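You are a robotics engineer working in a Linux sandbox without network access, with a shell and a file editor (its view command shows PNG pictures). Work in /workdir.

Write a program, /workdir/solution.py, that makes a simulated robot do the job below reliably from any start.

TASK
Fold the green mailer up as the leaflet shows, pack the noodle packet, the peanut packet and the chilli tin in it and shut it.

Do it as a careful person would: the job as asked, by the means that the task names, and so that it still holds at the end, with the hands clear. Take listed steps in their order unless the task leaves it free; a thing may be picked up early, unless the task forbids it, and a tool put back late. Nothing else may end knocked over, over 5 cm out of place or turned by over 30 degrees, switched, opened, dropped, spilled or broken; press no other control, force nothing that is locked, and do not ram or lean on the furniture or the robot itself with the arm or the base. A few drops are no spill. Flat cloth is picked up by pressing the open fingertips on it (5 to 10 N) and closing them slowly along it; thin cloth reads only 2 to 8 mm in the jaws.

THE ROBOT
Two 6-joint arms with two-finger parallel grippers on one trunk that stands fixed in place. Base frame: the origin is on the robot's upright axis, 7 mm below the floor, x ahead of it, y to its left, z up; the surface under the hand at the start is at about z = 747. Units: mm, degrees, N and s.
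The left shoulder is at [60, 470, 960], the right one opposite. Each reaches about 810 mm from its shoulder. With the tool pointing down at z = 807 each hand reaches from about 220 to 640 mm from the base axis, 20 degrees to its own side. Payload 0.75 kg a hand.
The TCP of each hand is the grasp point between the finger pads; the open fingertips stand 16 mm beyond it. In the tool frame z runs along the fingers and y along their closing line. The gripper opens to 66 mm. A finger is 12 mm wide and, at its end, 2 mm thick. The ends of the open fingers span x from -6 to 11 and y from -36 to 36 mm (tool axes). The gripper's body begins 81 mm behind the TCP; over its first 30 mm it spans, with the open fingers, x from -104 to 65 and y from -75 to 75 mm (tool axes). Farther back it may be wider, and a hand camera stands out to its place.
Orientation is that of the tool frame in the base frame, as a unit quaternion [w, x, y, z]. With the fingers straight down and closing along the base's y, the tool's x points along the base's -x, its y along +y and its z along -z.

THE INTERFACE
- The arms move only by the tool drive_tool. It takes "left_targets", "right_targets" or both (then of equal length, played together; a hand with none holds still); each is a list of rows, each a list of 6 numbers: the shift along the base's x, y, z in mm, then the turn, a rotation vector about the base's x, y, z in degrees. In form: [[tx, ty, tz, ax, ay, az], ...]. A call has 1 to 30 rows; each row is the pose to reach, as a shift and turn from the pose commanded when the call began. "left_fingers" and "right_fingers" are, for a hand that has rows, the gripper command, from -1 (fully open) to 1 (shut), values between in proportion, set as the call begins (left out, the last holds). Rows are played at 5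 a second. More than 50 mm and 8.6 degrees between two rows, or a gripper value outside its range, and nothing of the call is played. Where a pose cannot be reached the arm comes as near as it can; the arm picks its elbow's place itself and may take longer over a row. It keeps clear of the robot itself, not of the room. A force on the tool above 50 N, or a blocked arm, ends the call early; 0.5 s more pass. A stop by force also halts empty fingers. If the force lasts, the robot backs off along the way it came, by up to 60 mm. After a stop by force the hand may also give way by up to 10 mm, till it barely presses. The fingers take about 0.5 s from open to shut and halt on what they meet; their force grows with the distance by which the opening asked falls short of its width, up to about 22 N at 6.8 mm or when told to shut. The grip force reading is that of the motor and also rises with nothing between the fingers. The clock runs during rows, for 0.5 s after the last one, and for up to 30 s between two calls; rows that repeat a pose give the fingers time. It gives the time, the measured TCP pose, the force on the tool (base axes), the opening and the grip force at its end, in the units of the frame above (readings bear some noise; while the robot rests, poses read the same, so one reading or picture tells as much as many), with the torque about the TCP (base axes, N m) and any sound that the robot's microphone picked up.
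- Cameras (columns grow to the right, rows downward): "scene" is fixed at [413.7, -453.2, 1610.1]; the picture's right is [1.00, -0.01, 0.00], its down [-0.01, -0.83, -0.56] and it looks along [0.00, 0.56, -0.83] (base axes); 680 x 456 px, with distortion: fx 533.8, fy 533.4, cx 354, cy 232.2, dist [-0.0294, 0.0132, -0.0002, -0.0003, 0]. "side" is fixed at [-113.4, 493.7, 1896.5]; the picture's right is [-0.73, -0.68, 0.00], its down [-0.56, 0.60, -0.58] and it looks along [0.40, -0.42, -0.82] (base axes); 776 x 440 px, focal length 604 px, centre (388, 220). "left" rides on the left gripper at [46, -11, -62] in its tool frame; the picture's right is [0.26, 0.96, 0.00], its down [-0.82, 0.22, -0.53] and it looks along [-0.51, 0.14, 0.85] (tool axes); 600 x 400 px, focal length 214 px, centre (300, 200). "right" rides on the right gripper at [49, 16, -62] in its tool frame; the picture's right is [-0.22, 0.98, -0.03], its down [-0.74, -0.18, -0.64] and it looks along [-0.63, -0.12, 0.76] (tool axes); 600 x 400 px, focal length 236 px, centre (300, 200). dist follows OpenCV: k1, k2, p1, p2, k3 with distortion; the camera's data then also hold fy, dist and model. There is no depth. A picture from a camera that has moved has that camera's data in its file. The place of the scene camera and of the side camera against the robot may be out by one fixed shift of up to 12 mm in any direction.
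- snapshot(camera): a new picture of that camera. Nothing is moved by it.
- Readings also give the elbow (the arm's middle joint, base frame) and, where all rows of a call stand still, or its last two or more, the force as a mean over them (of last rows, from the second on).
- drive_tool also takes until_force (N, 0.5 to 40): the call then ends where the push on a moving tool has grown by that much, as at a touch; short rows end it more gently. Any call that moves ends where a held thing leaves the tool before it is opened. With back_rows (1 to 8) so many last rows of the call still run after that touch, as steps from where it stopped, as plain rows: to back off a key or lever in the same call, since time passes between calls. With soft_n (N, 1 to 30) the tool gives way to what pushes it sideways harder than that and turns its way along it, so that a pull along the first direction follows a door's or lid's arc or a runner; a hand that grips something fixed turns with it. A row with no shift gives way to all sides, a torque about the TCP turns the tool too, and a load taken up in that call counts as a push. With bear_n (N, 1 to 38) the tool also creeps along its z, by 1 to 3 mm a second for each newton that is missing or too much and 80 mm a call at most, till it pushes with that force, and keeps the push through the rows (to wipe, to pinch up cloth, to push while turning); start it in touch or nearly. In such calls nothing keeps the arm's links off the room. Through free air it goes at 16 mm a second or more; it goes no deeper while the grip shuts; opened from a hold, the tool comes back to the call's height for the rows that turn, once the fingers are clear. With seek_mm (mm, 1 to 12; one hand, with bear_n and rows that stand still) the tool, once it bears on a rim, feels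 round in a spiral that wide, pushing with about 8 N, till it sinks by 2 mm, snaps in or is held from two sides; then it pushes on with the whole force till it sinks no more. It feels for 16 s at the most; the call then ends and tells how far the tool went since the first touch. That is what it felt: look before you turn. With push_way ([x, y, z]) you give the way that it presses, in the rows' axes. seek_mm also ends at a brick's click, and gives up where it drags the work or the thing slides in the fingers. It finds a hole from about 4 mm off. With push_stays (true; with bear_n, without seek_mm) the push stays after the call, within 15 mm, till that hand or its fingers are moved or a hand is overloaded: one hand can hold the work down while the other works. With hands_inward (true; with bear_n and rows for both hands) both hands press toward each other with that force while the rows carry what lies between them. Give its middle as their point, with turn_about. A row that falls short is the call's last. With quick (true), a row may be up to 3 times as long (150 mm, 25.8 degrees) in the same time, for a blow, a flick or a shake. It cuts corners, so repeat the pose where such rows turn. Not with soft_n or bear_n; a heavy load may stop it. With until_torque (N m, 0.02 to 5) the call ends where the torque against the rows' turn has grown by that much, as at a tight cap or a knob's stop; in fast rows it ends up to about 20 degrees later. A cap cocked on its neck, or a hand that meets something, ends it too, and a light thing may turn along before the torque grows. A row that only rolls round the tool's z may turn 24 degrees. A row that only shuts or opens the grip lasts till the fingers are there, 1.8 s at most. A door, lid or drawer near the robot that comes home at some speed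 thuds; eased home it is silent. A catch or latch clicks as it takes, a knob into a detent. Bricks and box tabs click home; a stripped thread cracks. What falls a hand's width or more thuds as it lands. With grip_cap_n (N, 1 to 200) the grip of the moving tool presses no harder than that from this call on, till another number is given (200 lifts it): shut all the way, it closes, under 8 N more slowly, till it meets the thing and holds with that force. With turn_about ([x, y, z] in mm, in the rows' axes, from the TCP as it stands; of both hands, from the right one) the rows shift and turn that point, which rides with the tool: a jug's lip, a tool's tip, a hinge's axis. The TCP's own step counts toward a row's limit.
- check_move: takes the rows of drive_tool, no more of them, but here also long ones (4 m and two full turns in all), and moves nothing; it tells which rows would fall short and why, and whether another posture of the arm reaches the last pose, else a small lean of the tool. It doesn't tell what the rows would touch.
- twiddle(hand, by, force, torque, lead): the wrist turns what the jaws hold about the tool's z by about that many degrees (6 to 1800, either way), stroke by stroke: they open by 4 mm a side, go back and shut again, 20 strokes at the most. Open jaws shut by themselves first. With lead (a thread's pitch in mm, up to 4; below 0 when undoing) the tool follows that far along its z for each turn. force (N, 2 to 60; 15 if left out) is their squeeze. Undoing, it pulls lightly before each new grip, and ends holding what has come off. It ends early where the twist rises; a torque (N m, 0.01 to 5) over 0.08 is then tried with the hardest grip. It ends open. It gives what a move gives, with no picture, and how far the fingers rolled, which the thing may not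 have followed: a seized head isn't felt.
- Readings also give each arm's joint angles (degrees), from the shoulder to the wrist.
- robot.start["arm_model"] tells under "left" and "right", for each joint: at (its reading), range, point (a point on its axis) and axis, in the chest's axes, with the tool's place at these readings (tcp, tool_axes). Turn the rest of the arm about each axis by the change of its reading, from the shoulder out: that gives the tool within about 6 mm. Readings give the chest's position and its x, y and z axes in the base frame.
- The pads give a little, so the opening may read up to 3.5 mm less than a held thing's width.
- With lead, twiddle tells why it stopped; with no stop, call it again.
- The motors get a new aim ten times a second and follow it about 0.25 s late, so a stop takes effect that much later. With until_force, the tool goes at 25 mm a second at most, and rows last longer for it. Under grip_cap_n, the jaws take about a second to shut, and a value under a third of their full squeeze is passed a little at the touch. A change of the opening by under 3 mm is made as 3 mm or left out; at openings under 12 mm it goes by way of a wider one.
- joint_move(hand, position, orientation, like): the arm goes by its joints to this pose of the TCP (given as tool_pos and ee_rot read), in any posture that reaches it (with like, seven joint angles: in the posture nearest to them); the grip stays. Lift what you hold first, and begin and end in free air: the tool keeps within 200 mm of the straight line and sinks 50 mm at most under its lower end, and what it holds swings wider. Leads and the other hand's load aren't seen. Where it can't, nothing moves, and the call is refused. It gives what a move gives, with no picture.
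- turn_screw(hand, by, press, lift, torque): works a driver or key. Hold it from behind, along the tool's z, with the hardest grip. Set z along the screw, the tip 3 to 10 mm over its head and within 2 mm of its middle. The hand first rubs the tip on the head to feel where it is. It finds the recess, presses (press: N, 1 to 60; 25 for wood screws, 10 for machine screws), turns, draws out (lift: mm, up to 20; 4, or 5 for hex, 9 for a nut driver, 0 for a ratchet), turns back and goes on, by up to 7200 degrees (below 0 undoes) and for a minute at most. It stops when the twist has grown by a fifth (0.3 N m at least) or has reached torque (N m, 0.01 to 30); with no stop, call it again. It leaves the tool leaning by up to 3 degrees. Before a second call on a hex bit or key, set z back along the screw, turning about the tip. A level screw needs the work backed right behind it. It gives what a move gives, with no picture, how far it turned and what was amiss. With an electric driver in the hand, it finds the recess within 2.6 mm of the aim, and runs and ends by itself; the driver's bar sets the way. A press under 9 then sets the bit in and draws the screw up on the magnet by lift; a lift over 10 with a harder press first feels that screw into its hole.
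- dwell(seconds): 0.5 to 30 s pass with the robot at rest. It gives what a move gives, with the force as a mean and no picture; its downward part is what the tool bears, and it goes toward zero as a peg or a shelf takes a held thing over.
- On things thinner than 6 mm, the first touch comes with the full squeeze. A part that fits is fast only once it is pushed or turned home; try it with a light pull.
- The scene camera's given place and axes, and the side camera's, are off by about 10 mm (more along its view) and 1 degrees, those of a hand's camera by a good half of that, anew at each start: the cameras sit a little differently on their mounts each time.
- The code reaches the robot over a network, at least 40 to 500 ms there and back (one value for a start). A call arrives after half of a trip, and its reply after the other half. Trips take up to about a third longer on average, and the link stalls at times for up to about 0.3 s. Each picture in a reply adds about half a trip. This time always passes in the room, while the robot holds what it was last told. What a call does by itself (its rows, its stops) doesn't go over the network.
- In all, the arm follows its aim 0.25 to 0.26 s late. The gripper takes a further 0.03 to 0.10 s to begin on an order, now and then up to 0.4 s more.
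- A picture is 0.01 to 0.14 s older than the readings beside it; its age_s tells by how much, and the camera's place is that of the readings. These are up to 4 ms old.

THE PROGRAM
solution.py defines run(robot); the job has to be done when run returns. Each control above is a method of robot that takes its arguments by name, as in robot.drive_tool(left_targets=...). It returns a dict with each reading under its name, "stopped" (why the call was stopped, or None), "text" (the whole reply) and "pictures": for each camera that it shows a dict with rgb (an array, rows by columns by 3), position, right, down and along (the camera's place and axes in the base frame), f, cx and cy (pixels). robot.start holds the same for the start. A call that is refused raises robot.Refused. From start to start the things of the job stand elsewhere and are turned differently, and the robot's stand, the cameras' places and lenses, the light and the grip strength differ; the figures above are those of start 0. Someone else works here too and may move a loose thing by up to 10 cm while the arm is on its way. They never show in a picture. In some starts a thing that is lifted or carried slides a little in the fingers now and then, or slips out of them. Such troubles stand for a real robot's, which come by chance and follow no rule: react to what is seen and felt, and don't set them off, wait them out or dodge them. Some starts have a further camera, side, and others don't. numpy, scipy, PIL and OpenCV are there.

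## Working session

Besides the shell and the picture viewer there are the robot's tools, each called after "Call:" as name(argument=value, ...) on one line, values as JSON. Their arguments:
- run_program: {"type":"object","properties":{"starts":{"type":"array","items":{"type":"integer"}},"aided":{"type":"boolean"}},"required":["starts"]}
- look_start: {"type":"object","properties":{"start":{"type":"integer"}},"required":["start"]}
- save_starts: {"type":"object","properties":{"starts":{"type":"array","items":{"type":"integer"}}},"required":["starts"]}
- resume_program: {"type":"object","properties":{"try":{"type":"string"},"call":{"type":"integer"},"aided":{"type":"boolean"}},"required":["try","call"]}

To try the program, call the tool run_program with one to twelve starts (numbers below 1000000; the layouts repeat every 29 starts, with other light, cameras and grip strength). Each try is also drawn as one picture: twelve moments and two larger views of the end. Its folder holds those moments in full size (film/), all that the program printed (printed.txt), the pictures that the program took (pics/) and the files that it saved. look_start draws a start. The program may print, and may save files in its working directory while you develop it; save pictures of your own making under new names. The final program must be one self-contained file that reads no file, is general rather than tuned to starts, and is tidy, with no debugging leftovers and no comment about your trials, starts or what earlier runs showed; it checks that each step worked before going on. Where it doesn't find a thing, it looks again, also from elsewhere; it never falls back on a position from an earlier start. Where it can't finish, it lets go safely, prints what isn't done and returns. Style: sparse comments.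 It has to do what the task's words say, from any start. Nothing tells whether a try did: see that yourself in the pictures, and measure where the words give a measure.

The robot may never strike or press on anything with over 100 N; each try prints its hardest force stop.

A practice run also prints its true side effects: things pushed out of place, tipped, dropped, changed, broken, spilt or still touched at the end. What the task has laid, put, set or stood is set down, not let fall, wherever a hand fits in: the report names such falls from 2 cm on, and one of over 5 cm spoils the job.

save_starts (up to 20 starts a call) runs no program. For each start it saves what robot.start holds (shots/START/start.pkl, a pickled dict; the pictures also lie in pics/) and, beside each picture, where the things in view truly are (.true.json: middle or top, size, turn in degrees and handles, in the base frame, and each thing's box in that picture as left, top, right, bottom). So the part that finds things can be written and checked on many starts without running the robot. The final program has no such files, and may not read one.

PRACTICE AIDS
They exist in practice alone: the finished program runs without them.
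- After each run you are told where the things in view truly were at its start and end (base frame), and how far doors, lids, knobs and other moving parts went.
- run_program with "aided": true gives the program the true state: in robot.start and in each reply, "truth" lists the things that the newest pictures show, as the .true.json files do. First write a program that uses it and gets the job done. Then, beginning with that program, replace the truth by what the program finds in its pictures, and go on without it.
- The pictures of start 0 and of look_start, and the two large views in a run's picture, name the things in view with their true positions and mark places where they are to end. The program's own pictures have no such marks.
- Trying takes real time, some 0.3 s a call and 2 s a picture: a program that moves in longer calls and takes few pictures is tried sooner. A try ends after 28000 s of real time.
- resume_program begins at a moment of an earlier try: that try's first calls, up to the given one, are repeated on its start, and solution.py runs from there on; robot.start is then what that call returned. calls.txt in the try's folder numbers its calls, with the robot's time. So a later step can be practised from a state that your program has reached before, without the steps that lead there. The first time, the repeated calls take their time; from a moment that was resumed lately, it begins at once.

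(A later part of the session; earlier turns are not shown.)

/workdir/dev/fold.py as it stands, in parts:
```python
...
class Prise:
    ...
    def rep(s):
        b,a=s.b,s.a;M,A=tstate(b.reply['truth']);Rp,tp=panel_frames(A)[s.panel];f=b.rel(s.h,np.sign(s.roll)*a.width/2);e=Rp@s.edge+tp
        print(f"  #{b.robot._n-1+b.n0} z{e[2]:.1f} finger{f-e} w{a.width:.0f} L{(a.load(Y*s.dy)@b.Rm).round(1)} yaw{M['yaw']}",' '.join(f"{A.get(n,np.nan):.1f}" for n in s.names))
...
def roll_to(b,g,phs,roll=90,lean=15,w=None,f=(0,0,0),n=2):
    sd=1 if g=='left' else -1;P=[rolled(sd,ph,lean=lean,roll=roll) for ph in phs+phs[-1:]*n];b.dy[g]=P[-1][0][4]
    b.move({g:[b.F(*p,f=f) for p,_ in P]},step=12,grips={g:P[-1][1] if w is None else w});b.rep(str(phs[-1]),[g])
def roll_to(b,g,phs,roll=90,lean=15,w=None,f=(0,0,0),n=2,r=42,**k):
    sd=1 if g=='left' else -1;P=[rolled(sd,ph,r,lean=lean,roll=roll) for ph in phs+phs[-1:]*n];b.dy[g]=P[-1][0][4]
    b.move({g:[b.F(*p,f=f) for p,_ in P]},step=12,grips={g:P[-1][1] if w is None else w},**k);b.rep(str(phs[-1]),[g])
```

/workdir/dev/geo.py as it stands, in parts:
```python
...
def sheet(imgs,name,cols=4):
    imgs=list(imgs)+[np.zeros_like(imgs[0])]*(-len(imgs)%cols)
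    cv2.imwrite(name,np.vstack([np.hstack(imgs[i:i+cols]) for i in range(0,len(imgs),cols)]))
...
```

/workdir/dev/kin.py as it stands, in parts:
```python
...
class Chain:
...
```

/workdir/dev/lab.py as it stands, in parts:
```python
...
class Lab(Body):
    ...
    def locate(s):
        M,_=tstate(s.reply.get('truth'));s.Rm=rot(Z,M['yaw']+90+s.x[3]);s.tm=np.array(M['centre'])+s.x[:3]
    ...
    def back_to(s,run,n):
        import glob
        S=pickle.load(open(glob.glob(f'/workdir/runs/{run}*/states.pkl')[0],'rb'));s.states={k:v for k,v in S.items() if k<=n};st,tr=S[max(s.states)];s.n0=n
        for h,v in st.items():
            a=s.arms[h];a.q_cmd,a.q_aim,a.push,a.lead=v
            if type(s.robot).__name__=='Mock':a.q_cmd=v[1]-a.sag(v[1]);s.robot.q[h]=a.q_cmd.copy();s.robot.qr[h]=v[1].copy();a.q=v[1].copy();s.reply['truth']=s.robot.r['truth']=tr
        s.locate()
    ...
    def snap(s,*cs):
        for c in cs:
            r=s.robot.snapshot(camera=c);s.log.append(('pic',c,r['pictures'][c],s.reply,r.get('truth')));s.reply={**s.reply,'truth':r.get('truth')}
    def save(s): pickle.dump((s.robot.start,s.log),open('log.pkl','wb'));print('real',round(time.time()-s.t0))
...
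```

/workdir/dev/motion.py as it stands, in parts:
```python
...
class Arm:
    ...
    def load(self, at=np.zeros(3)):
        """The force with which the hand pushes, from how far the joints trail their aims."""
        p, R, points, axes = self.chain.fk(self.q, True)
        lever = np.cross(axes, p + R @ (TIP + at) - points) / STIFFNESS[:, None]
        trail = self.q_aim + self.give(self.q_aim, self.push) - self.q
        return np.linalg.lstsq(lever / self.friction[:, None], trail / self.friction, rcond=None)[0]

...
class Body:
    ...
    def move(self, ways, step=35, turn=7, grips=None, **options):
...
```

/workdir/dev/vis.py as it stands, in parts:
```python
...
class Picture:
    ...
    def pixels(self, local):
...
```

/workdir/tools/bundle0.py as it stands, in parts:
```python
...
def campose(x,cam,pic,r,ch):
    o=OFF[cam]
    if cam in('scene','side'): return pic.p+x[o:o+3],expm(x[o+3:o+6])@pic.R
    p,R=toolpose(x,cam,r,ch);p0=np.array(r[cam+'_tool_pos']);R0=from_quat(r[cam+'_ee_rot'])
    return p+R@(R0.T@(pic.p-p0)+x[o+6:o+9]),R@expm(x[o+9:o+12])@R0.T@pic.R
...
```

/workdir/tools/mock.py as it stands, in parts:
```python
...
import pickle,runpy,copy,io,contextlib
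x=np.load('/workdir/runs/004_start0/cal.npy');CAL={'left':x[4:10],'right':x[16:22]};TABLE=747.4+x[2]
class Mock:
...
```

Call:
resume_program(try="074_start0", call=121, aided=true)

```text
start 0: the program ran to its end; ended at 245 s after 11 calls; force stops 0; side effects: kit box left side is still touched; kit box left inner is still touched; kit box right front ear is still touched; kit box right back ear is still touched; picture: runs/075_start0/film.png
truly, at the start (base frame, mm): green mailer middle [368.0, -96.0, 749.0], turned -99.0 degrees; noodle packet middle [299.0, 245.0, 764.0], turned 94.0 degrees; green mailer inside top [372.0, -96.0, 750.0], turned -99.0 degrees; peanut packet middle [365.0, 238.0, 764.0], turned 97.0 degrees; chilli tin middle [504.0, 223.0, 764.0], turned 102.0 degrees; small goods board middle [394.0, 239.0, 751.0], turned -87.0 degrees; green mailer front wall middle [282.0, -81.0, 749.0], turned to 0.0 degrees (shut 90.0, open 0.0); green mailer left front ear middle [302.0, 32.0, 749.0], turned to -0.0 degrees (shut 90.0, open 0.0); green mailer left inner wall middle [400.0, 96.0, 749.0], turned to 0.0 degrees (shut 90.0, open 0.0); green mailer left outer wall middle [389.0, 28.0, 749.0], turned to -0.0 degrees (shut 90.0, open 0.0); green mailer left wall top middle [394.0, 62.0, 749.0], turned to 0.0 degrees (shut 90.0, open 0.0); green mailer right front ear middle [264.0, -195.0, 749.0], turned to -0.0 degrees (shut 90.0, open 0.0); green mailer right outer wall middle [348.0, -219.0, 749.0], turned to -0.0 degrees (shut 90.0, open 0.0); green mailer back wall middle [455.0, -110.0, 749.0], turned to -0.0 degrees (shut 90.0, open 0.0); green mailer left back ear middle [472.0, 3.0, 749.0], turned to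 0.0 degrees (shut 90.0, open 0.0); green mailer right wall top middle [342.0, -253.0, 749.0], turned to 0.0 degrees (shut 90.0, open 0.0)
truly, at the end (base frame, mm): green mailer middle [388.0, -96.0, 751.0], turned -105.0 degrees; noodle packet middle [299.0, 245.0, 764.0], turned 94.0 degrees; green mailer inside top [392.0, -97.0, 753.0], turned -105.0 degrees; peanut packet middle [365.0, 238.0, 764.0], turned 97.0 degrees; chilli tin middle [504.0, 223.0, 764.0], turned 102.0 degrees; green mailer left outer wall middle [412.0, -6.0, 785.0], turned to 89.3 degrees (shut 90.0, open 0.0); green mailer left inner wall middle [409.0, -18.0, 788.0], turned to 102.0 degrees (shut 90.0, open 0.0); green mailer left front ear middle [378.0, -1.0, 785.0], turned to 89.4 degrees (shut 90.0, open 0.0); green mailer right back ear middle [396.0, -205.0, 778.0], turned to 57.5 degrees (shut 90.0, open 0.0); green mailer left wall top middle [411.0, -10.0, 818.0], turned to 67.2 degrees (shut 90.0, open 0.0); green mailer right front ear middle [330.0, -182.0, 780.0], turned to 73.2 degrees (shut 90.0, open 0.0); green mailer right outer wall middle [357.0, -217.0, 749.0], turned to 1.4 degrees (shut 90.0, open 0.0); green mailer right lid wing middle [411.0, -213.0, 867.0], turned to 6.7 degrees (shut 90.0, open 0.0); green mailer right wall top middle [348.0, -251.0, 749.0], turned to 0.4 degrees (shut 90.0, open 0.0); green mailer back wall middle [442.0, -111.0, 783.0], turned to 91.4 degrees (shut 90.0, open 0.0); green mailer front wall middle [331.0, -82.0, 782.0], turned to 85.9 degrees (shut 90.0, open 0.0)
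truly, parts that move: green mailer front wall turns from 90 (shut) to 0 (open) degrees: 0 at the start, 0 to 85.9 on the way, 85.9 at the end; green mailer left front ear turns from 90 (shut) to 0 (open) degrees: -0 at the start, -0 to 89.8 on the way, 89.4 at the end; green mailer left inner wall turns from 90 (shut) to 0 (open) degrees: 0 at the start, 0 to 110.9 on the way, 102 at the end; green mailer left outer wall turns from 90 (shut) to 0 (open) degrees: -0 at the start, -0 to 90.3 on the way, 89.3 at the end; green mailer left wall top turns from 90 (shut) to 0 (open) degrees: 0 at the start, 0 to 79.1 on the way, 67.2 at the end; green mailer right front ear turns from 90 (shut) to 0 (open) degrees: -0 at the start, -0 to 78.3 on the way, 73.2 at the end; green mailer right outer wall turns from 90 (shut) to 0 (open) degrees: -0 at the start, -0 to 1.4 on the way, 1.4 at the end; green mailer back wall turns from 90 (shut) to 0 (open) degrees: -0 at the start, -0 to 91.4 on the way, 91.4 at the end
135      #123 l[ 2.  59.7 32.3] e[ 1.9  4.4 -4.1] F[ 8 -5 -2] L[ 2 -3 -4] w42 M[389 -98 749] -105/0 bearL=90 bearR=58 fearL=90 fearR=73 innerL=70 outerL=90 topL=72 wingR=7
150      #124 l[ 1.9 67.  22.1] e[ 1.9  4.2 -4.5] F[-4  8  4] L[ 0 -1 -3] w33 M[389 -98 749] -105/0 back=91 bearL=90 bearR=58 fearL=90 fearR=73 innerL=79 outerL=90 topL=75 wingR=7
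163      #125 l[ 0.4 75.8 14. ] e[ 0.4  4.6 -5.6] F[-4  7  3] L[-4  2 -1] w24 M[387 -97 749] -104/0 back=91 bearL=90 bearR=58 fearL=89 fearR=73 innerL=87 outerL=89 topL=79 wingR=7
175      #126 l[ 2.5 83.7 11.5] e[ 2.4  3.3 -2.1] F[-4  6  8] L[-1  0 -5] w16 M[388 -98 749] -104/0 back=91 bearL=90 bearR=58 fearL=90 fearR=73 innerL=101 outerL=89 topL=72 wingR=7
180      #127 l[ 1.3 89.3  4.6] e[ 1.3  4.5 -5.5] F[0 2 9] L[-1  0 -9] w10 M[388 -97 749] -104/0 back=91 bearL=90 bearR=57 fearL=90 fearR=73 innerL=110 outerL=90 topL=69 wingR=7
180      #128 l[ 1.4 89.8  4.7] e[ 1.4  5.  -5.3] F[-2  3 20] L[ -1   0 -14] w9 M[388 -97 749] -104/0 back=91 bearL=90 bearR=57 fearL=90 fearR=73 innerL=111 outerL=90 topL=69 wingR=7
180      #132 l[ 0.6 85.1  9.2] e[ 0.5  0.3 -0.8] F[ 4 -4 -1] L[0 0 1] w21 M[388 -96 751] -105/1 back=91 bearL=90 bearR=58 fearL=89 fearR=73 innerL=102 outerL=89 outerR=1 topL=67 wingR=7
real 30
```

```bash
cd /workdir && cat tools/rect.py; cat tools/bundle0.py
```

```text
import json,numpy as np,cv2
from scipy.optimize import least_squares
from scipy.spatial.transform import Rotation as Rot
def load(f):
    c=json.load(open(f+'.json'));c['rgb']=cv2.imread(f+'.png')[:,:,::-1].copy()
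    for k in('position','right','down','along'):c[k]=np.array(c[k],float)
    return c
def proj(c,P,d=np.zeros(6)):
    R=np.array([c['right'],c['down'],c['along']])@Rot.from_rotvec(d[3:]).as_matrix().T
    X=(P-c['position']-d[:3])@R.T
    return np.stack([X[...,0]/X[...,2]*c['f']+c['cx'],X[...,1]/X[...,2]*c['f']+c['cy']],-1)
a=np.radians(-9.2);Rm=np.array([[np.cos(a),-np.sin(a),0],[np.sin(a),np.cos(a),0],[0,0,1]]);cm=np.array([368,-96,750.3])
def W(uv):
    uv=np.asarray(uv,float);return np.concatenate([uv,np.zeros(uv.shape[:-1]+(1,))],-1)@Rm.T+cm
def unproj(c,px,d):
    R=np.array([c['right'],c['down'],c['along']])@Rot.from_rotvec(d[3:]).as_matrix().T
    px=np.asarray(px,float);r=np.c_[(px[:,0]-c['cx'])/c['f'],(px[:,1]-c['cy'])/c['f'],np.ones(len(px))]@R
    o=c['position']+d[:3];P=o+r*((cm[2]-o[2])/r[:,2:3]);return ((P-cm)@Rm)[:,:2]
if __name__=='__main__':
    c=load('runs/003_start0/pics/010_right')
    m=lambda x,y:(x/1.3,(y-593)/1.3)
    cons=[(m(420,755),0,56.5),(m(740,739),0,56.5),(m(420,860),0,119.5),(m(430,1021),0,228.7),(m(570,1035),0,228.7),(m(392,620),1,-93.3),(m(398,745),1,-93.3),(m(296,620),1,-156.3),(m(304,750),1,-156.3),(m(776,660),1,93.3)]
    def res(d):
        uv=unproj(c,[k[0] for k in cons],d)
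        return np.r_[[uv[i,k[1]]-k[2] for i,k in enumerate(cons)],d[:3]/20,d[3:]/0.2]
    s=least_squares(res,np.zeros(6));print(s.x[:3],np.degrees(s.x[3:]),s.fun.round(1))
    S=4
    U,V=np.meshgrid(np.arange(-40,300,1/S),np.arange(-60,-240,-1/S))
    px=proj(c,W(np.stack([U,V],-1)),s.x).astype(np.float32)
    im=cv2.remap(c['rgb'][:,:,::-1].copy(),px[...,0],px[...,1],cv2.INTER_CUBIC)
    for u in range(-40,300,10):
        for v in range(-60,-240,-10): cv2.circle(im,((u+40)*S,(-60-v)*S),1,(255,0,0) if u%50 and v%50 else (0,0,255),-1)
        if u%20==0:cv2.putText(im,str(u),((u+40)*S-10,715),0,0.4,(0,0,0))
    for v in range(-60,-240,-10):cv2.putText(im,str(v),(1320,(-60-v)*S+4),0,0.4,(0,0,0))
    cv2.imwrite('view/a.png',im)
import sys;sys.path.insert(0,'/workdir/dev');sys.path.insert(0,'/workdir/tools')
from vis import *
import pickle
from scipy.optimize import least_squares
np.set_printoptions(precision=2,suppress=True,linewidth=170)
D=pickle.load(open('view/cal.pkl','rb'))
OFF={'left':4,'right':16,'scene':28,'side':34}
def campose(x,cam,pic,r,ch):
    o=OFF[cam]
    if cam in('scene','side'): return pic.p+x[o:o+3],expm(x[o+3:o+6])@pic.R
    p,R=toolpose(x,cam,r,ch);p0=np.array(r[cam+'_tool_pos']);R0=from_quat(r[cam+'_ee_rot'])
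    return p+R@(R0.T@(pic.p-p0)+x[o+6:o+9]),R@expm(x[o+9:o+12])@R0.T@pic.R
def toolpose(x,h,r,ch):
    o=OFF[h];q=np.array(r[h+'_joint angles'])[JOINTS];p=np.array(r[h+'_tool_pos']);R=from_quat(r[h+'_ee_rot'])
    p0,R0=ch[h].fk(q);p1,R1=ch[h].fk(q+x[o:o+6]);return p+p1-p0,R1@R0.T@R
if __name__=='__main__':
  allr=[]
  for run in sorted({d['run'] for d in D}):
    S=[d for d in D if d['run']==run and d['n']>80];ch={h:Chain(S[0]['st'],h) for h in('left','right')}
    for d in S:d['P']=Picture(d['pic'])
    pri=np.r_[[100]*4,([2,2,2,4,2,4]+[5]*3+[.6]*3)*2,([10]*3+[1]*3)*2]
    def res(x):
        o=[]
        for d in S:
            idx,face,px,n,_,_=d['ex'];cp,cR=campose(x,d['cam'],d['P'],d['r'],ch)
            P=(S_POINT[idx]+face[:,None]*[0,0,1])@(rot((0,0,1),x[3])@d['Rm']).T+d['tm']+x[:3]
            L=(P-cp)@cR;d['res']=np.sum((d['P'].pixels(L)-px)*n,1);o.append(d['res'])
            d['sens']=np.sum((d['P'].pixels(L+S_OUT[idx]@d['Rm'].T@cR)-d['P'].pixels(L))*n,1)
        return np.r_[np.concatenate(o),x/pri*0.5]
    s=least_squares(res,np.zeros(40),loss='soft_l1',f_scale=3,max_nfev=12);s=least_squares(res,s.x,loss='cauchy',f_scale=.7,max_nfev=12)
    res(s.x);print(run,np.median(np.abs(s.fun)),s.x[:4],*[f'\n {k} {s.x[o:o+(12 if o<28 else 6)]}' for k,o in OFF.items()])
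    print(np.array([np.median(np.abs(d['res'])) for d in S]))
    np.save(run+'/cal.npy',s.x)
    allr+=[(d['ex'][0],d['res'],d['sens']) for d in S]
  idx,r,se=[np.concatenate(a) for a in zip(*allr)];names=list(PANELS)
  for i,nm in enumerate(names):
    o=[]
    for e in np.unique(S_EDGE[S_PANEL==i]):
        ks=np.flatnonzero((S_PANEL==i)&(S_EDGE==e));vals=[]
        for kk in np.array_split(ks,min(len(ks),2)):
            m=np.isin(idx,kk)&(se>.6)
            if m.sum()>8:vals.append(round(-np.median(r[m]/se[m]),1))
        if vals:o.append(f'{e}:'+'/'.join(map(str,vals)))
    print(nm,*o)
```

```bash
cd /workdir && cat > /tmp/t.py <<'EOF'
import sys;sys.path.insert(0,'/workdir/tools')
from bundle0 import *
x=np.load('runs/004_start0/cal.npy');S=[d for d in D if d['run'].endswith('start0') and d['cam'] in('left','right')];ch={h:Chain(S[0]['st'],h) for h in('left','right')}
out=[]
for d in S:
    P=Picture(d['pic']);cp,cR=campose(x,d['cam'],P,d['r'],ch);Rm=rot((0,0,1),x[3])@d['Rm'];tm=d['tm']+x[:3]
    for v0 in(-224,224,-87,87):
        c=(Rm@[25,v0,0]+tm-cp)@cR;px=P.pixels(c)
        if 20<px[0]<580 and 10<px[1]<200:
            U,V=np.meshgrid(np.arange(0,60,.2),np.arange(v0-10,v0+10,.2));px=P.pixels((np.stack([U,V,U*0+1.6],-1)@Rm.T+tm-cp)@cR).astype(np.float32)
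            im=cv2.remap(P.rgb[...,::-1].copy(),px[...,0],px[...,1],cv2.INTER_CUBIC)
            for k in range(0,100,10):im[k,:8+8*(k==50)]=255,0,0
            cv2.putText(im,f'{v0} {c[2]:.0f} {((cp-tm)@Rm).round()}',(20,10),0,.35,(0,0,255));out.append((c[2],im))
out.sort(key=lambda k:k[0]);import geo;geo.sheet([k[1] for k in out[:12]],'view/a.png',4)
EOF
python3 /tmp/t.py
```

```text
(no output)
```

View /workdir/view/a.png

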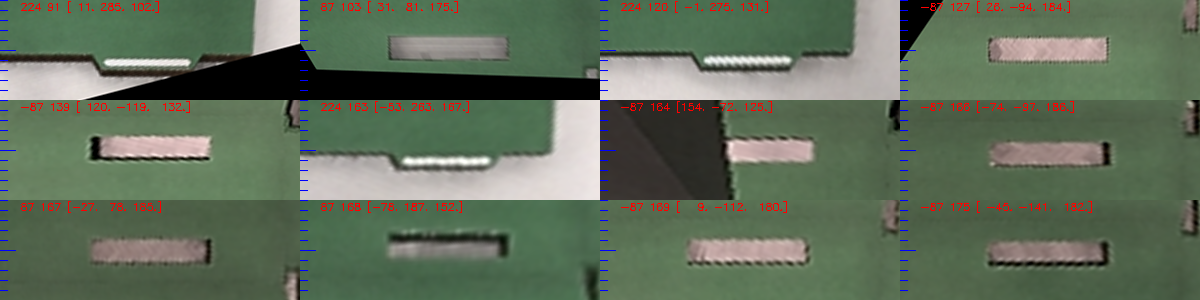

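```bash
cd /workdir && cat > solution.py <<'EOF'
import sys; sys.path.insert(0,'/workdir/dev')
from fold import *
def run(robot):
    b=Lab(robot);F=b.F;h='right';g='left';R=[h];G=[g];b.back_to('074',121);a=b.arms[h];o=b.arms[g];b.snap('scene');b.locate()
    for ph,r in((135,41),(150,41),(163,41)):roll_to(b,g,(ph,),lean=28,r=r,f=(0,0,-2))
    H=rot(V,-28)@ori(-90,-3,90);b.dy[g]=0
    b.move({g:[F(0,91,22,H,f=(0,0,-2))]*7},grips={g:0},grip_cap_n=5);b.rep('shut',G)
    b.move({g:[F(0,91,z,H,f=(0,0,-D)) for z,D in((20,5),(17,8),(14,10),(11,10),(8,10))]});b.rep('down',G)
    b.move({g:[F(0,91,7,H,f=(0,0,-12))]*3});b.rep('down',G)
    b.move({g:[F(0,91,7,H,f=(0,0,-8))]*3},grips={g:22},grip_cap_n=200);b.rep('open',G)
    b.snap('scene',g);b.save()
EOF
./mk
```

```text
ok 10
```

Call:
resume_program(try="074_start0", call=121, aided=true)

```text
start 0: the program ran to its end; ended at 244 s after 10 calls; force stops 0; side effects: kit box is still touched; kit box left inner is still touched; kit box right front ear is still touched; kit box right back ear is still touched; picture: runs/076_start0/film.png
truly, at the start (base frame, mm): green mailer middle [368.0, -96.0, 749.0], turned -99.0 degrees; noodle packet middle [299.0, 245.0, 764.0], turned 94.0 degrees; green mailer inside top [372.0, -96.0, 750.0], turned -99.0 degrees; peanut packet middle [365.0, 238.0, 764.0], turned 97.0 degrees; chilli tin middle [504.0, 223.0, 764.0], turned 102.0 degrees; small goods board middle [394.0, 239.0, 751.0], turned -87.0 degrees; green mailer front wall middle [282.0, -81.0, 749.0], turned to 0.0 degrees (shut 90.0, open 0.0); green mailer left front ear middle [302.0, 32.0, 749.0], turned to -0.0 degrees (shut 90.0, open 0.0); green mailer left inner wall middle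 [400.0, 96.0, 749.0], turned to 0.0 degrees (shut 90.0, open 0.0); green mailer left outer wall middle [389.0, 28.0, 749.0], turned to -0.0 degrees (shut 90.0, open 0.0); green mailer left wall top middle [394.0, 62.0, 749.0], turned to 0.0 degrees (shut 90.0, open 0.0); green mailer right front ear middle [264.0, -195.0, 749.0], turned to -0.0 degrees (shut 90.0, open 0.0); green mailer right outer wall middle [348.0, -219.0, 749.0], turned to -0.0 degrees (shut 90.0, open 0.0); green mailer back wall middle [455.0, -110.0, 749.0], turned to -0.0 degrees (shut 90.0, open 0.0); green mailer left back ear middle [472.0, 3.0, 749.0], turned to 0.0 degrees (shut 90.0, open 0.0); green mailer right wall top middle [342.0, -253.0, 749.0], turned to 0.0 degrees (shut 90.0, open 0.0)
truly, at the end (base frame, mm): green mailer middle [385.0, -97.0, 749.0], turned -103.0 degrees; noodle packet middle [299.0, 245.0, 764.0], turned 94.0 degrees; green mailer inside top [389.0, -98.0, 750.0], turned -103.0 degrees; peanut packet middle [365.0, 238.0, 764.0], turned 97.0 degrees; chilli tin middle [504.0, 223.0, 764.0], turned 102.0 degrees; green mailer left outer wall middle [406.0, -5.0, 781.0], turned to 89.3 degrees (shut 90.0, open 0.0); green mailer left inner wall middle [403.0, -16.0, 783.0], turned to 96.4 degrees (shut 90.0, open 0.0); green mailer left front ear middle [370.0, -1.0, 782.0], turned to 89.4 degrees (shut 90.0, open 0.0); green mailer right back ear middle [395.0, -204.0, 778.0], turned to 59.4 degrees (shut 90.0, open 0.0); green mailer left wall top middle [405.0, -8.0, 813.0], turned to 74.8 degrees (shut 90.0, open 0.0); green mailer right front ear middle [328.0, -183.0, 782.0], turned to 73.3 degrees (shut 90.0, open 0.0); green mailer right outer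 wall middle [357.0, -219.0, 749.0], turned to 0.2 degrees (shut 90.0, open 0.0); green mailer right lid wing middle [412.0, -211.0, 867.0], turned to 6.8 degrees (shut 90.0, open 0.0); green mailer right wall top middle [349.0, -253.0, 749.0], turned to 0.4 degrees (shut 90.0, open 0.0); green mailer back wall middle [439.0, -109.0, 780.0], turned to 91.2 degrees (shut 90.0, open 0.0); green mailer right inner wall middle [342.0, -286.0, 749.0], turned to 0.3 degrees (shut 90.0, open 0.0)
truly, parts that move: green mailer front wall turns from 90 (shut) to 0 (open) degrees: 0 at the start, 0 to 0 on the way, 0 at the end; green mailer left front ear turns from 90 (shut) to 0 (open) degrees: -0 at the start, -0 to 89.8 on the way, 89.4 at the end; green mailer left inner wall turns from 90 (shut) to 0 (open) degrees: 0 at the start, 0 to 96.6 on the way, 96.4 at the end; green mailer left outer wall turns from 90 (shut) to 0 (open) degrees: -0 at the start, -0 to 90.3 on the way, 89.3 at the end; green mailer left wall top turns from 90 (shut) to 0 (open) degrees: 0 at the start, 0 to 82.3 on the way, 74.8 at the end; green mailer right front ear turns from 90 (shut) to 0 (open) degrees: -0 at the start, -0 to 78.3 on the way, 73.3 at the end; green mailer right outer wall turns from 90 (shut) to 0 (open) degrees: -0 at the start, -0 to 0.3 on the way, 0.2 at the end; green mailer back wall turns from 90 (shut) to 0 (open) degrees: -0 at the start, -0 to 91.2 on the way, 91.2 at the end
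135      #123 l[ 3.  59.8 37.3] e[ 3.   3.  -0.5] F[ 8 -5 -3] L[-1  0 -1] w40 M[ 389 -100  749] -105/0 bearL=90 bearR=61 fearL=90 fearR=75 innerL=68 outerL=90 topL=71 wingR=7
150      #124 l[ 4.3 68.2 30.6] e[4.2 3.5 0.5] F[-6  8  6] L[ 0 -1 -2] w31 M[388 -99 749] -104/0 bearL=90 bearR=59 fearL=90 fearR=74 innerL=75 outerL=90 topL=77 wingR=7
163      #125 l[ 3.5 77.6 25.3] e[ 3.4  4.6 -0. ] F[-6  9  4] L[-2  1  0] w21 M[387 -98 749] -104/0 bearL=90 bearR=58 fearL=89 fearR=73 innerL=83 outerL=89 topL=82 wingR=7
shut     #126 l[ 0.2 90.4 23.3] e[ 0.1 -0.6  1.3] F[-7 10  4] L[-2  1 -2] w20 M[384 -96 749] -103/0 bearL=90 bearR=57 fearL=89 fearR=73 innerL=85 outerL=89 topL=82 wingR=7
down     #127 l[-1.5 90.3  5.1] e[-1.6 -0.7 -2.9] F[-4  4 15] L[ 1 -1 -9] w19 M[384 -96 749] -103/0 back=91 bearL=90 bearR=59 fearL=89 fearR=73 innerL=97 outerL=89 topL=75 wingR=7
down     #128 l[-1.4 90.3  5. ] e[-1.5 -0.7 -2. ] F[-4  4 19] L[  1   0 -11] w19 M[384 -96 749] -103/0 back=91 bearL=90 bearR=59 fearL=89 fearR=73 innerL=97 outerL=89 topL=75 wingR=7
open     #129 l[-0.8 91.1  4.8] e[-0.9  0.1 -2.3] F[-2  3  5] L[-1  1 -8] w22 M[385 -97 749] -103/0 back=91 bearL=90 bearR=59 fearL=89 fearR=73 innerL=96 outerL=89 topL=75 wingR=7
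real 26
```

```bash
cd /workdir && cat solution.py && cat dev/lab.py && cat dev/steps.py | head -80
```

```text
import sys; sys.path.insert(0,'/workdir/dev')
from fold import *
def run(robot):
    b=Lab(robot);F=b.F;h='right';g='left';R=[h];G=[g];b.back_to('074',121);a=b.arms[h];o=b.arms[g];b.snap('scene');b.locate()
    for ph,r in((135,41),(150,41),(163,41)):roll_to(b,g,(ph,),lean=28,r=r,f=(0,0,-2))
    H=rot(V,-28)@ori(-90,-3,90);b.dy[g]=0
    b.move({g:[F(0,91,22,H,f=(0,0,-2))]*7},grips={g:0},grip_cap_n=5);b.rep('shut',G)
    b.move({g:[F(0,91,z,H,f=(0,0,-D)) for z,D in((20,5),(17,8),(14,10),(11,10),(8,10))]});b.rep('down',G)
    b.move({g:[F(0,91,7,H,f=(0,0,-12))]*3});b.rep('down',G)
    b.move({g:[F(0,91,7,H,f=(0,0,-8))]*3},grips={g:22},grip_cap_n=200);b.rep('open',G)
    b.snap('scene',g);b.save()
import numpy as np,pickle,time
from motion import *
from vis import *
np.set_printoptions(precision=1,suppress=True,linewidth=200)
NAMES={'front wall':'front','back wall':'back','lid':'lid','tuck flap':'tuck'}
for a,n in(('left','L'),('right','R')):
    for k,v in{'outer wall':'outer','wall top':'top','inner wall':'inner','front ear':'fear','back ear':'bear','lid wing':'wing'}.items():NAMES[a+' '+k]=v+n
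def tstate(tr):
    A={};M=None
    for t in tr or []:
        if t['name']=='green mailer':M=t
        elif t['name'][13:] in NAMES and 'now' in t:A[NAMES[t['name'][13:]]]=t['now']
    return M,A
def lean(az,tilt):
    return rot(Z,az)@np.array([np.sin(np.radians(tilt)),0,-np.cos(np.radians(tilt))])
def ori(az,tilt,roll):
    """fingers point toward azimuth az, tilt from vertical. roll 0: block on the upper side, hand camera beneath, closing line level"""
    return rot(Z,az)@rot(Y,-tilt)@rot(Z,roll)@np.diag([-1.,1,-1])
class Lab(Body):
    def __init__(s,robot,run='/workdir/runs/004_start0'):
        st,_=pickle.load(open(run+'/log.pkl','rb'))
        super().__init__(robot,{'arm_model':st['arm_model']})
        s.x=np.load(run+'/cal.npy');s.arms['left'].offset=s.x[4:10];s.arms['right'].offset=s.x[16:22]
        s.log=[];s.states={};s.n0=0;s.dy={'left':0,'right':0};s.locate();s.t0=time.time()
    def locate(s):
        M,_=tstate(s.reply.get('truth'));s.Rm=rot(Z,M['yaw']+90+s.x[3]);s.tm=np.array(M['centre'])+s.x[:3]
    def P(s,u,v,z,R): return s.Rm@[u,v,z]+s.tm,s.Rm@R
    def take(s,r):
        super().take(r)
        ex={k:v for k,v in r.items() if not k.startswith(('left_','right_','chest','text','time','truth','pictures','stops so','stopped in')) and 'joints allow' not in k and v}
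        if ex:print('  !',ex)
    def keep(s):
        s.states[s.robot._n-1+s.n0]={h:(a.q_cmd,a.q_aim,a.push,a.lead) for h,a in s.arms.items()},s.reply.get('truth');pickle.dump(s.states,open('states.pkl','wb'))
    def play(s,*a,**k):r=super().play(*a,**k);s.keep();return r
    def jump(s,*a,**k):super().jump(*a,**k);s.keep()
    def back_to(s,run,n):
        import glob
        S=pickle.load(open(glob.glob(f'/workdir/runs/{run}*/states.pkl')[0],'rb'));s.states={k:v for k,v in S.items() if k<=n};st,tr=S[max(s.states)];s.n0=n
        for h,v in st.items():
            a=s.arms[h];a.q_cmd,a.q_aim,a.push,a.lead=v
            if type(s.robot).__name__=='Mock':a.q_cmd=v[1]-a.sag(v[1]);s.robot.q[h]=a.q_cmd.copy();s.robot.qr[h]=v[1].copy();a.q=v[1].copy();s.reply['truth']=s.robot.r['truth']=tr
        s.locate()
    def rep(s,tag='',hs=SIDES):
        M,A=tstate(s.reply.get('truth'));o=f"{tag:8s} #{s.robot._n-1+s.n0}"
        for h in hs:
            a=s.arms[h];d=s.dy[h];p,R=a.pose();pa,Ra,_=a.aim();p=p+R[:,1]*d;e=(p-pa-Ra[:,1]*d)@s.Rm;p=(p-s.tm)@s.Rm
            o+=f" {h[0]}{p} e{e} F{(a.force@s.Rm).round().astype(int)} L{(a.load(Y*s.dy[h])@s.Rm).round().astype(int)} w{a.width:.0f}"
        if M:o+=f" M{np.array(M['centre']).astype(int)} {M['yaw']:.0f}/{M['tilt']:.0f}"
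        print(o,' '.join(f'{k}={v:.0f}' for k,v in sorted(A.items()) if abs(v)>.9))
    def snap(s,*cs):
        for c in cs:
            r=s.robot.snapshot(camera=c);s.log.append(('pic',c,r['pictures'][c],s.reply,r.get('truth')));s.reply={**s.reply,'truth':r.get('truth')}
    def save(s): pickle.dump((s.robot.start,s.log),open('log.pkl','wb'));print('real',round(time.time()-s.t0))
    def F(s,u,v,z,R,dy=0,dx=0,f=(0,0,0)):
        p,R=s.P(u,v,z,R);o=R[:,1]*dy+R[:,0]*dx;f=s.Rm@f;return p-o,R,np.r_[f,np.cross(o,f)]
    def ang(s,*names):
        A=tstate(s.reply.get('truth'))[1];return '/'.join(f"{A.get(n,np.nan):.0f}" for n in names)
    def rel(s,h,dy=0):
        M,_=tstate(s.reply.get('truth'));p,R=s.arms[h].pose()
        return (p+R[:,1]*dy-np.array(M['centre'])-s.x[:3])@rot(Z,M['yaw']+90+s.x[3])
c=lambda t:np.cos(np.radians(t));s=lambda t:np.sin(np.radians(t));tn=lambda t:np.tan(np.radians(t))
U,V=X,Y
def T(tu,tv,closing):
    """fingers point down and toward +u by tu, toward +v by tv"""
    return frame(rot(X,tv)@rot(Y,-tu)@-Z,np.array(closing,float))
def wrench(pose,f,at=np.zeros(3)): return (pose[0],pose[1],np.r_[f,np.cross(pose[1]@at,f)])
def follow(b,h,steps,dy=0,f=0,chunk=2,every=0,fmax=25,grips=None,names=()):
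    """steps: (point, R, normal) in the mailer frame"""
    a=b.arms[h];at=Y*dy;b.dy[h]=dy;out=[]
    for i in range(0,len(steps),chunk):
        part=steps[i:i+chunk]
        r=b.move({h:[b.F(*p,R,dy,f=f*np.array(n)) for p,R,n in part]},step=12,grips=grips);grips=None
        n=b.Rm@part[-1][2];pt=lambda pose:pose[0]+pose[1]@at
        soft=n@(pt(a.tip_at(a.q_aim+a.give(a.q_aim,wrench(a.aim(),n,at)[2])))-pt(a.aim()));e=n@(pt(a.aim())-pt(a.pose()))
        out.append(f"{b.ang(*names)}:{f+e/soft:.0f}N{e:+.0f}");f=float(np.clip(f+.8*e/soft,0,fmax))
        if r:break
    print('  ',' '.join(out));return f
def hold(b,h,u,v,R,w=50,f=26,z=5.5):
    b.move({h:[b.F(u,v,25,R),b.F(u,v,z+3,R)]},grips={h:w});b.move({h:[b.F(u,v,z,R,f=(0,0,-k)) for k in(0,f/4,f*.6,f)]});b.dy[h]=0;b.locate()
def up(b,h,d):
    p,R=b.arms[h].pose();b.move({h:[(p+b.Rm@np.array(k,float),R) for k in d]})
def drag(b,h,x,y,yaw,f=9):
    p,R=b.arms[h].pose();b.locate();d=yaw-logm(b.Rm)[2];t=np.array([x,y,b.tm[2]])
    b.move({h:[wrench((b.tm+(t-b.tm)*k+rot(Z,d*k)@(p-b.tm),rot(Z,d*k)@R),-f*Z) for k in np.linspace(0,1,12)]})
    if type(b.robot).__name__=='Mock':M=tstate(b.reply['truth'])[0];M['centre'][:2]=x,y;M['yaw']=yaw-90
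    b.locate()
def ready(b,h,poses,rise=0):
    a=b.arms[h];best=None
    q0,_=a.solve(*poses[0][:2]);flip=q0+a.offset;flip[[3,5]]-=180*np.sign(flip[[3,5]]);flip[4]*=-1
    for k,seed in enumerate((q0,flip-a.offset)):
        q=seed;room=99;pitch=99
        for p0,p1 in zip(poses[:1]+poses,poses):
            for p,R,_ in between(p0,p1,30,8):
                q1,r=a.solve(p,R,q);room=min(room,r,50-np.abs(q1-q).max());q=q1;pitch=min(pitch,abs(q[4]))
        if best is None or (best[0]<10 and room>best[0]):best=(room,seed,k,pitch)
    if best[0]<8 or best[3]<12:print('   ready',h,'room %.0f pitch %.0f'%(best[0],best[3]))
    if best[2] or np.abs(best[1]-a.q)[3:].max()>120:
        sg=1 if h=='left' else -1;qp,_=a.solve(np.array([350,440*sg,900.]),ori(0,0,0))
        for q in(a.q_aim,best[1]):
            q=np.r_[qp[:3],q[3:]];b.jump(h,a.tip_at(q),q)
    elif rise:
        p,R=a.pose();z=b.tm[2]+rise+60
        if p[2]<z:b.jump(h,(np.r_[p[:2],z],R))
        b.jump(h,(np.r_[poses[0][0][:2],z],poses[0][1]),best[1])
    b.jump(h,poses[0],best[1])
def brace(b,h,f):
    p,R,w=b.arms[h].aim();return (p,R,np.r_[(b.Rm@np.array(f,float))[:2],w[2],0,0,0])
def mark(b,name):
    pickle.dump({h:(a.q_cmd,a.q_aim,a.push,a.lead) for h,a in b.arms.items()},open(f'mark_{name}.pkl','wb'));print('MARK',name,b.robot._n)
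def resume(b,run,name):
    import glob
    for h,v in pickle.load(open(glob.glob(f'/workdir/runs/{run}*/mark_{name}.pkl')[0],'rb')).items():
        a=b.arms[h];a.q_cmd,a.q_aim,a.push,a.lead=v
        if type(b.robot).__name__=='Mock':b.robot.q[h]=v[0].copy();b.robot.qr[h]=v[1].copy();a.q=v[1].copy()
from lab import *
def wall_pose(sg,th,r,e,delta,phi):
    """contact on the outer face of the right ear, e along the ear from its crease (below 0: on the wall)"""
    rr=np.array([sg*c(th),0,s(th)]);n=np.array([-sg*s(th),0,c(th)]);ee=-V*c(delta)+n*s(delta);m=V*s(delta)+n*c(delta)
    p=np.array([sg*56.5,-90,0])+r*rr+(e*ee-1.6*m if e>0 else -e*V-1.6*n)
    return p,frame(-(ee*c(phi)+rr*s(phi)),m),n
def enter(b,sg):
    F=b.F;R=ori(90,55,-90);dy=-33;u=80*sg;b.dy['right']=dy;name='bearR' if sg>0 else 'fearR'
    def arc(t,r,f=0): return F(u,-90-r*c(t),r*s(t),R,dy,f=(0,f*c(t),-f*s(t)))
    for N in(10,10,12):
        b.move({'right':[arc(15,62),arc(5,60),arc(.2,58)]},step=8,grips={'right':66})
        b.move({'right':[arc(.2,55),arc(.2,52,1),arc(.2,52,N/2),arc(.2,52,N),arc(.2,52,N),arc(.2,52,N)]+[arc(t,52,N) for t in (3,8,14,20,24)]+[arc(20,52,N/2),arc(15,62)]});b.rep('free',['right']);b.locate()
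        if float(b.ang(name))>1.5:break
    b.move({'right':[arc(2,62),arc(.5,57),arc(.5,46,3)]},step=5);b.rep('under',['right'])
CARRY=((0,26,42,12,0),(0,30,34,24,0),(3,36,22,35,0),(8,42,10,35,3),(14,46,0,33,6),(20,47,-8,28,9),(26,47,-8,24,12),(32,47,-8,21,14),(38,47,-8,18,16),(44,47,-8,15,17),(50,47,-8,12,18),(56,47,-8,8,19),(62,47,-8,4,20),(68,47,-8,0,20),(74,47,-8,-4,20),(80,47,-8,-8,20))
def carry(sg):
    out=[]
    for th,r,e,d,phi in CARRY:
        p,_,n=wall_pose(sg,th,r,e,d,phi);out.append((p,wall_pose(sg,th,r,e,max(d,35-th),phi)[1],n))
    return out
def top_fork(th,r,v=-20,phi=90):
    p,R,n=wall_pose(-1,th,r,-90-v,0,phi);return (*(p+1.6*n),R)
def rehold(b,h,u,v,R,w=66,f=20):
    up(b,h,[(0,0,15)]);hold(b,h,u,v,R,w,f)
def low(b,u,v,z,az,tilt=50,f=(0,0,0)):return b.F(u,v,z,ori(az,tilt,-90),-33,f=f)
def free_strip(b):
    a=b.arms['right'];E=-224.6;b.dy['right']=-33
    def L(z,d,N=0,D=0,t=25):return low(b,0,E+d,z,90,t,(0,N,-D))
    b.move({'right':[L(6,-6),L(0,-5),L(-1.3,-5,0,1),L(-1.3,-5,0,3)]},step=8,grips={'right':66})
    b.play({'right':a.joints_along([L(-1.3,-3,2,3),L(-1.3,-1,4,3),L(-1.3,0,6,3),L(-1.3,0,7,3),L(-1.3,0,7,3),L(-1.3,0,6,1),L(6,0,5),L(16,1,5),L(26,2.6,5),L(30,0,0),L(30,-10,0)])});b.rep('freed',['right']);b.locate()
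def scoop(b,u):
    b.move({'right':[low(b,u,-236,20,90),low(b,u,-233,0,90)]},step=15)
    b.move({'right':[low(b,u,-232,-.5,90,f=(0,0,-3)),low(b,u,-214,-.5,90,f=(0,3,-2)),low(b,u,-208,12,90)]},step=4);b.rep('under',['right'])
OTHER={'left':'right','right':'left'}
def prise(b,h,piv,az,r0,top=34,N=8,tilt=6,roll=-90):
    a=b.arms[h];o=OTHER[h];dy=33*np.sign(roll);b.dy[h]=dy;d=rot(Z,az)@U
    def arc(t,dr,N=0,D=0):
        e=-d*c(t)+Z*s(t)
        return b.F(*(np.r_[piv,-.5]+(r0+dr)*e),ori(az,tilt,roll),dy,f=-N*e-D*Z)
    def go(L):b.play({h:a.joints_along([arc(*x) for x in L]),o:b.arms[o].joints_along([brace(b,o,-.4*x[2]*d) for x in L])})
    b.move({h:[arc(10,6),arc(2,4),arc(0,4,0,1),arc(0,4,0,4)]},step=8,grips={h:66})
    go([(0,4-k*4,N*k,4) for k in np.linspace(.2,1,6)]+[(0,0,N,D) for D in np.linspace(4,0,10)]);b.rep('dock',[h])
    p,R=a.pose();q=(p+R[:,1]*dy-b.tm)@b.Rm;piv=np.array(piv)+((q[:2]-piv)@d[:2]+r0)*d[:2]
    go([(t,0,N) for t in[0,.7,1.4,2.5,4]+list(range(7,top+1,3))]+[(top,0,N*.7)]*10);b.rep('prise',[h])
    go([(top-4,0,N*.5),(top-8,0,N*.2),(top-10,4,0),(top-10,10,0)]);b.rep('let',[h]);b.locate()
def need(b,name,lo):
    if type(b.robot).__name__!='Mock' and not float(b.ang(name))>=lo:b.save();raise SystemExit(f'abort {name} {b.ang(name)}')
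def free_strip(b,h='right',cap=4):
    a=b.arms[h];sg=1 if h=='left' else -1;b.dy[h]=-33;N=1.5*cap
    def L(t,N=0,D=0,dr=4):
        e=sg*V*c(t)+Z*s(t);return low(b,*(sg*V*(134.6+dr)+90*e),-90*sg,10,-N*e-D*Z)
    def go(S,**k):b.play({h:a.joints_along([L(*x) for x in S])},**k);b.rep('prise',[h])
    b.move({h:[L(6),L(1.5),L(0,0,1),L(0,0,3)]},step=8,grips={h:66})
    go([(0,2,D) for D in (3,2,1,1,1,3,6,9,12,12)],grips={h:20},grip_cap_n=2)
    go([(0,N,D) for D in (12,10,8,6,4,3,2)]+[(t,N) for t in(0,.5,1,2,3,5,7,10,13,16,19,22,25,28,30,30,30,30,30,30,30)],grips={h:20},grip_cap_n=cap)
    go([(30,0),(28,0,0,12)],grips={h:66},grip_cap_n=200);b.locate()
```

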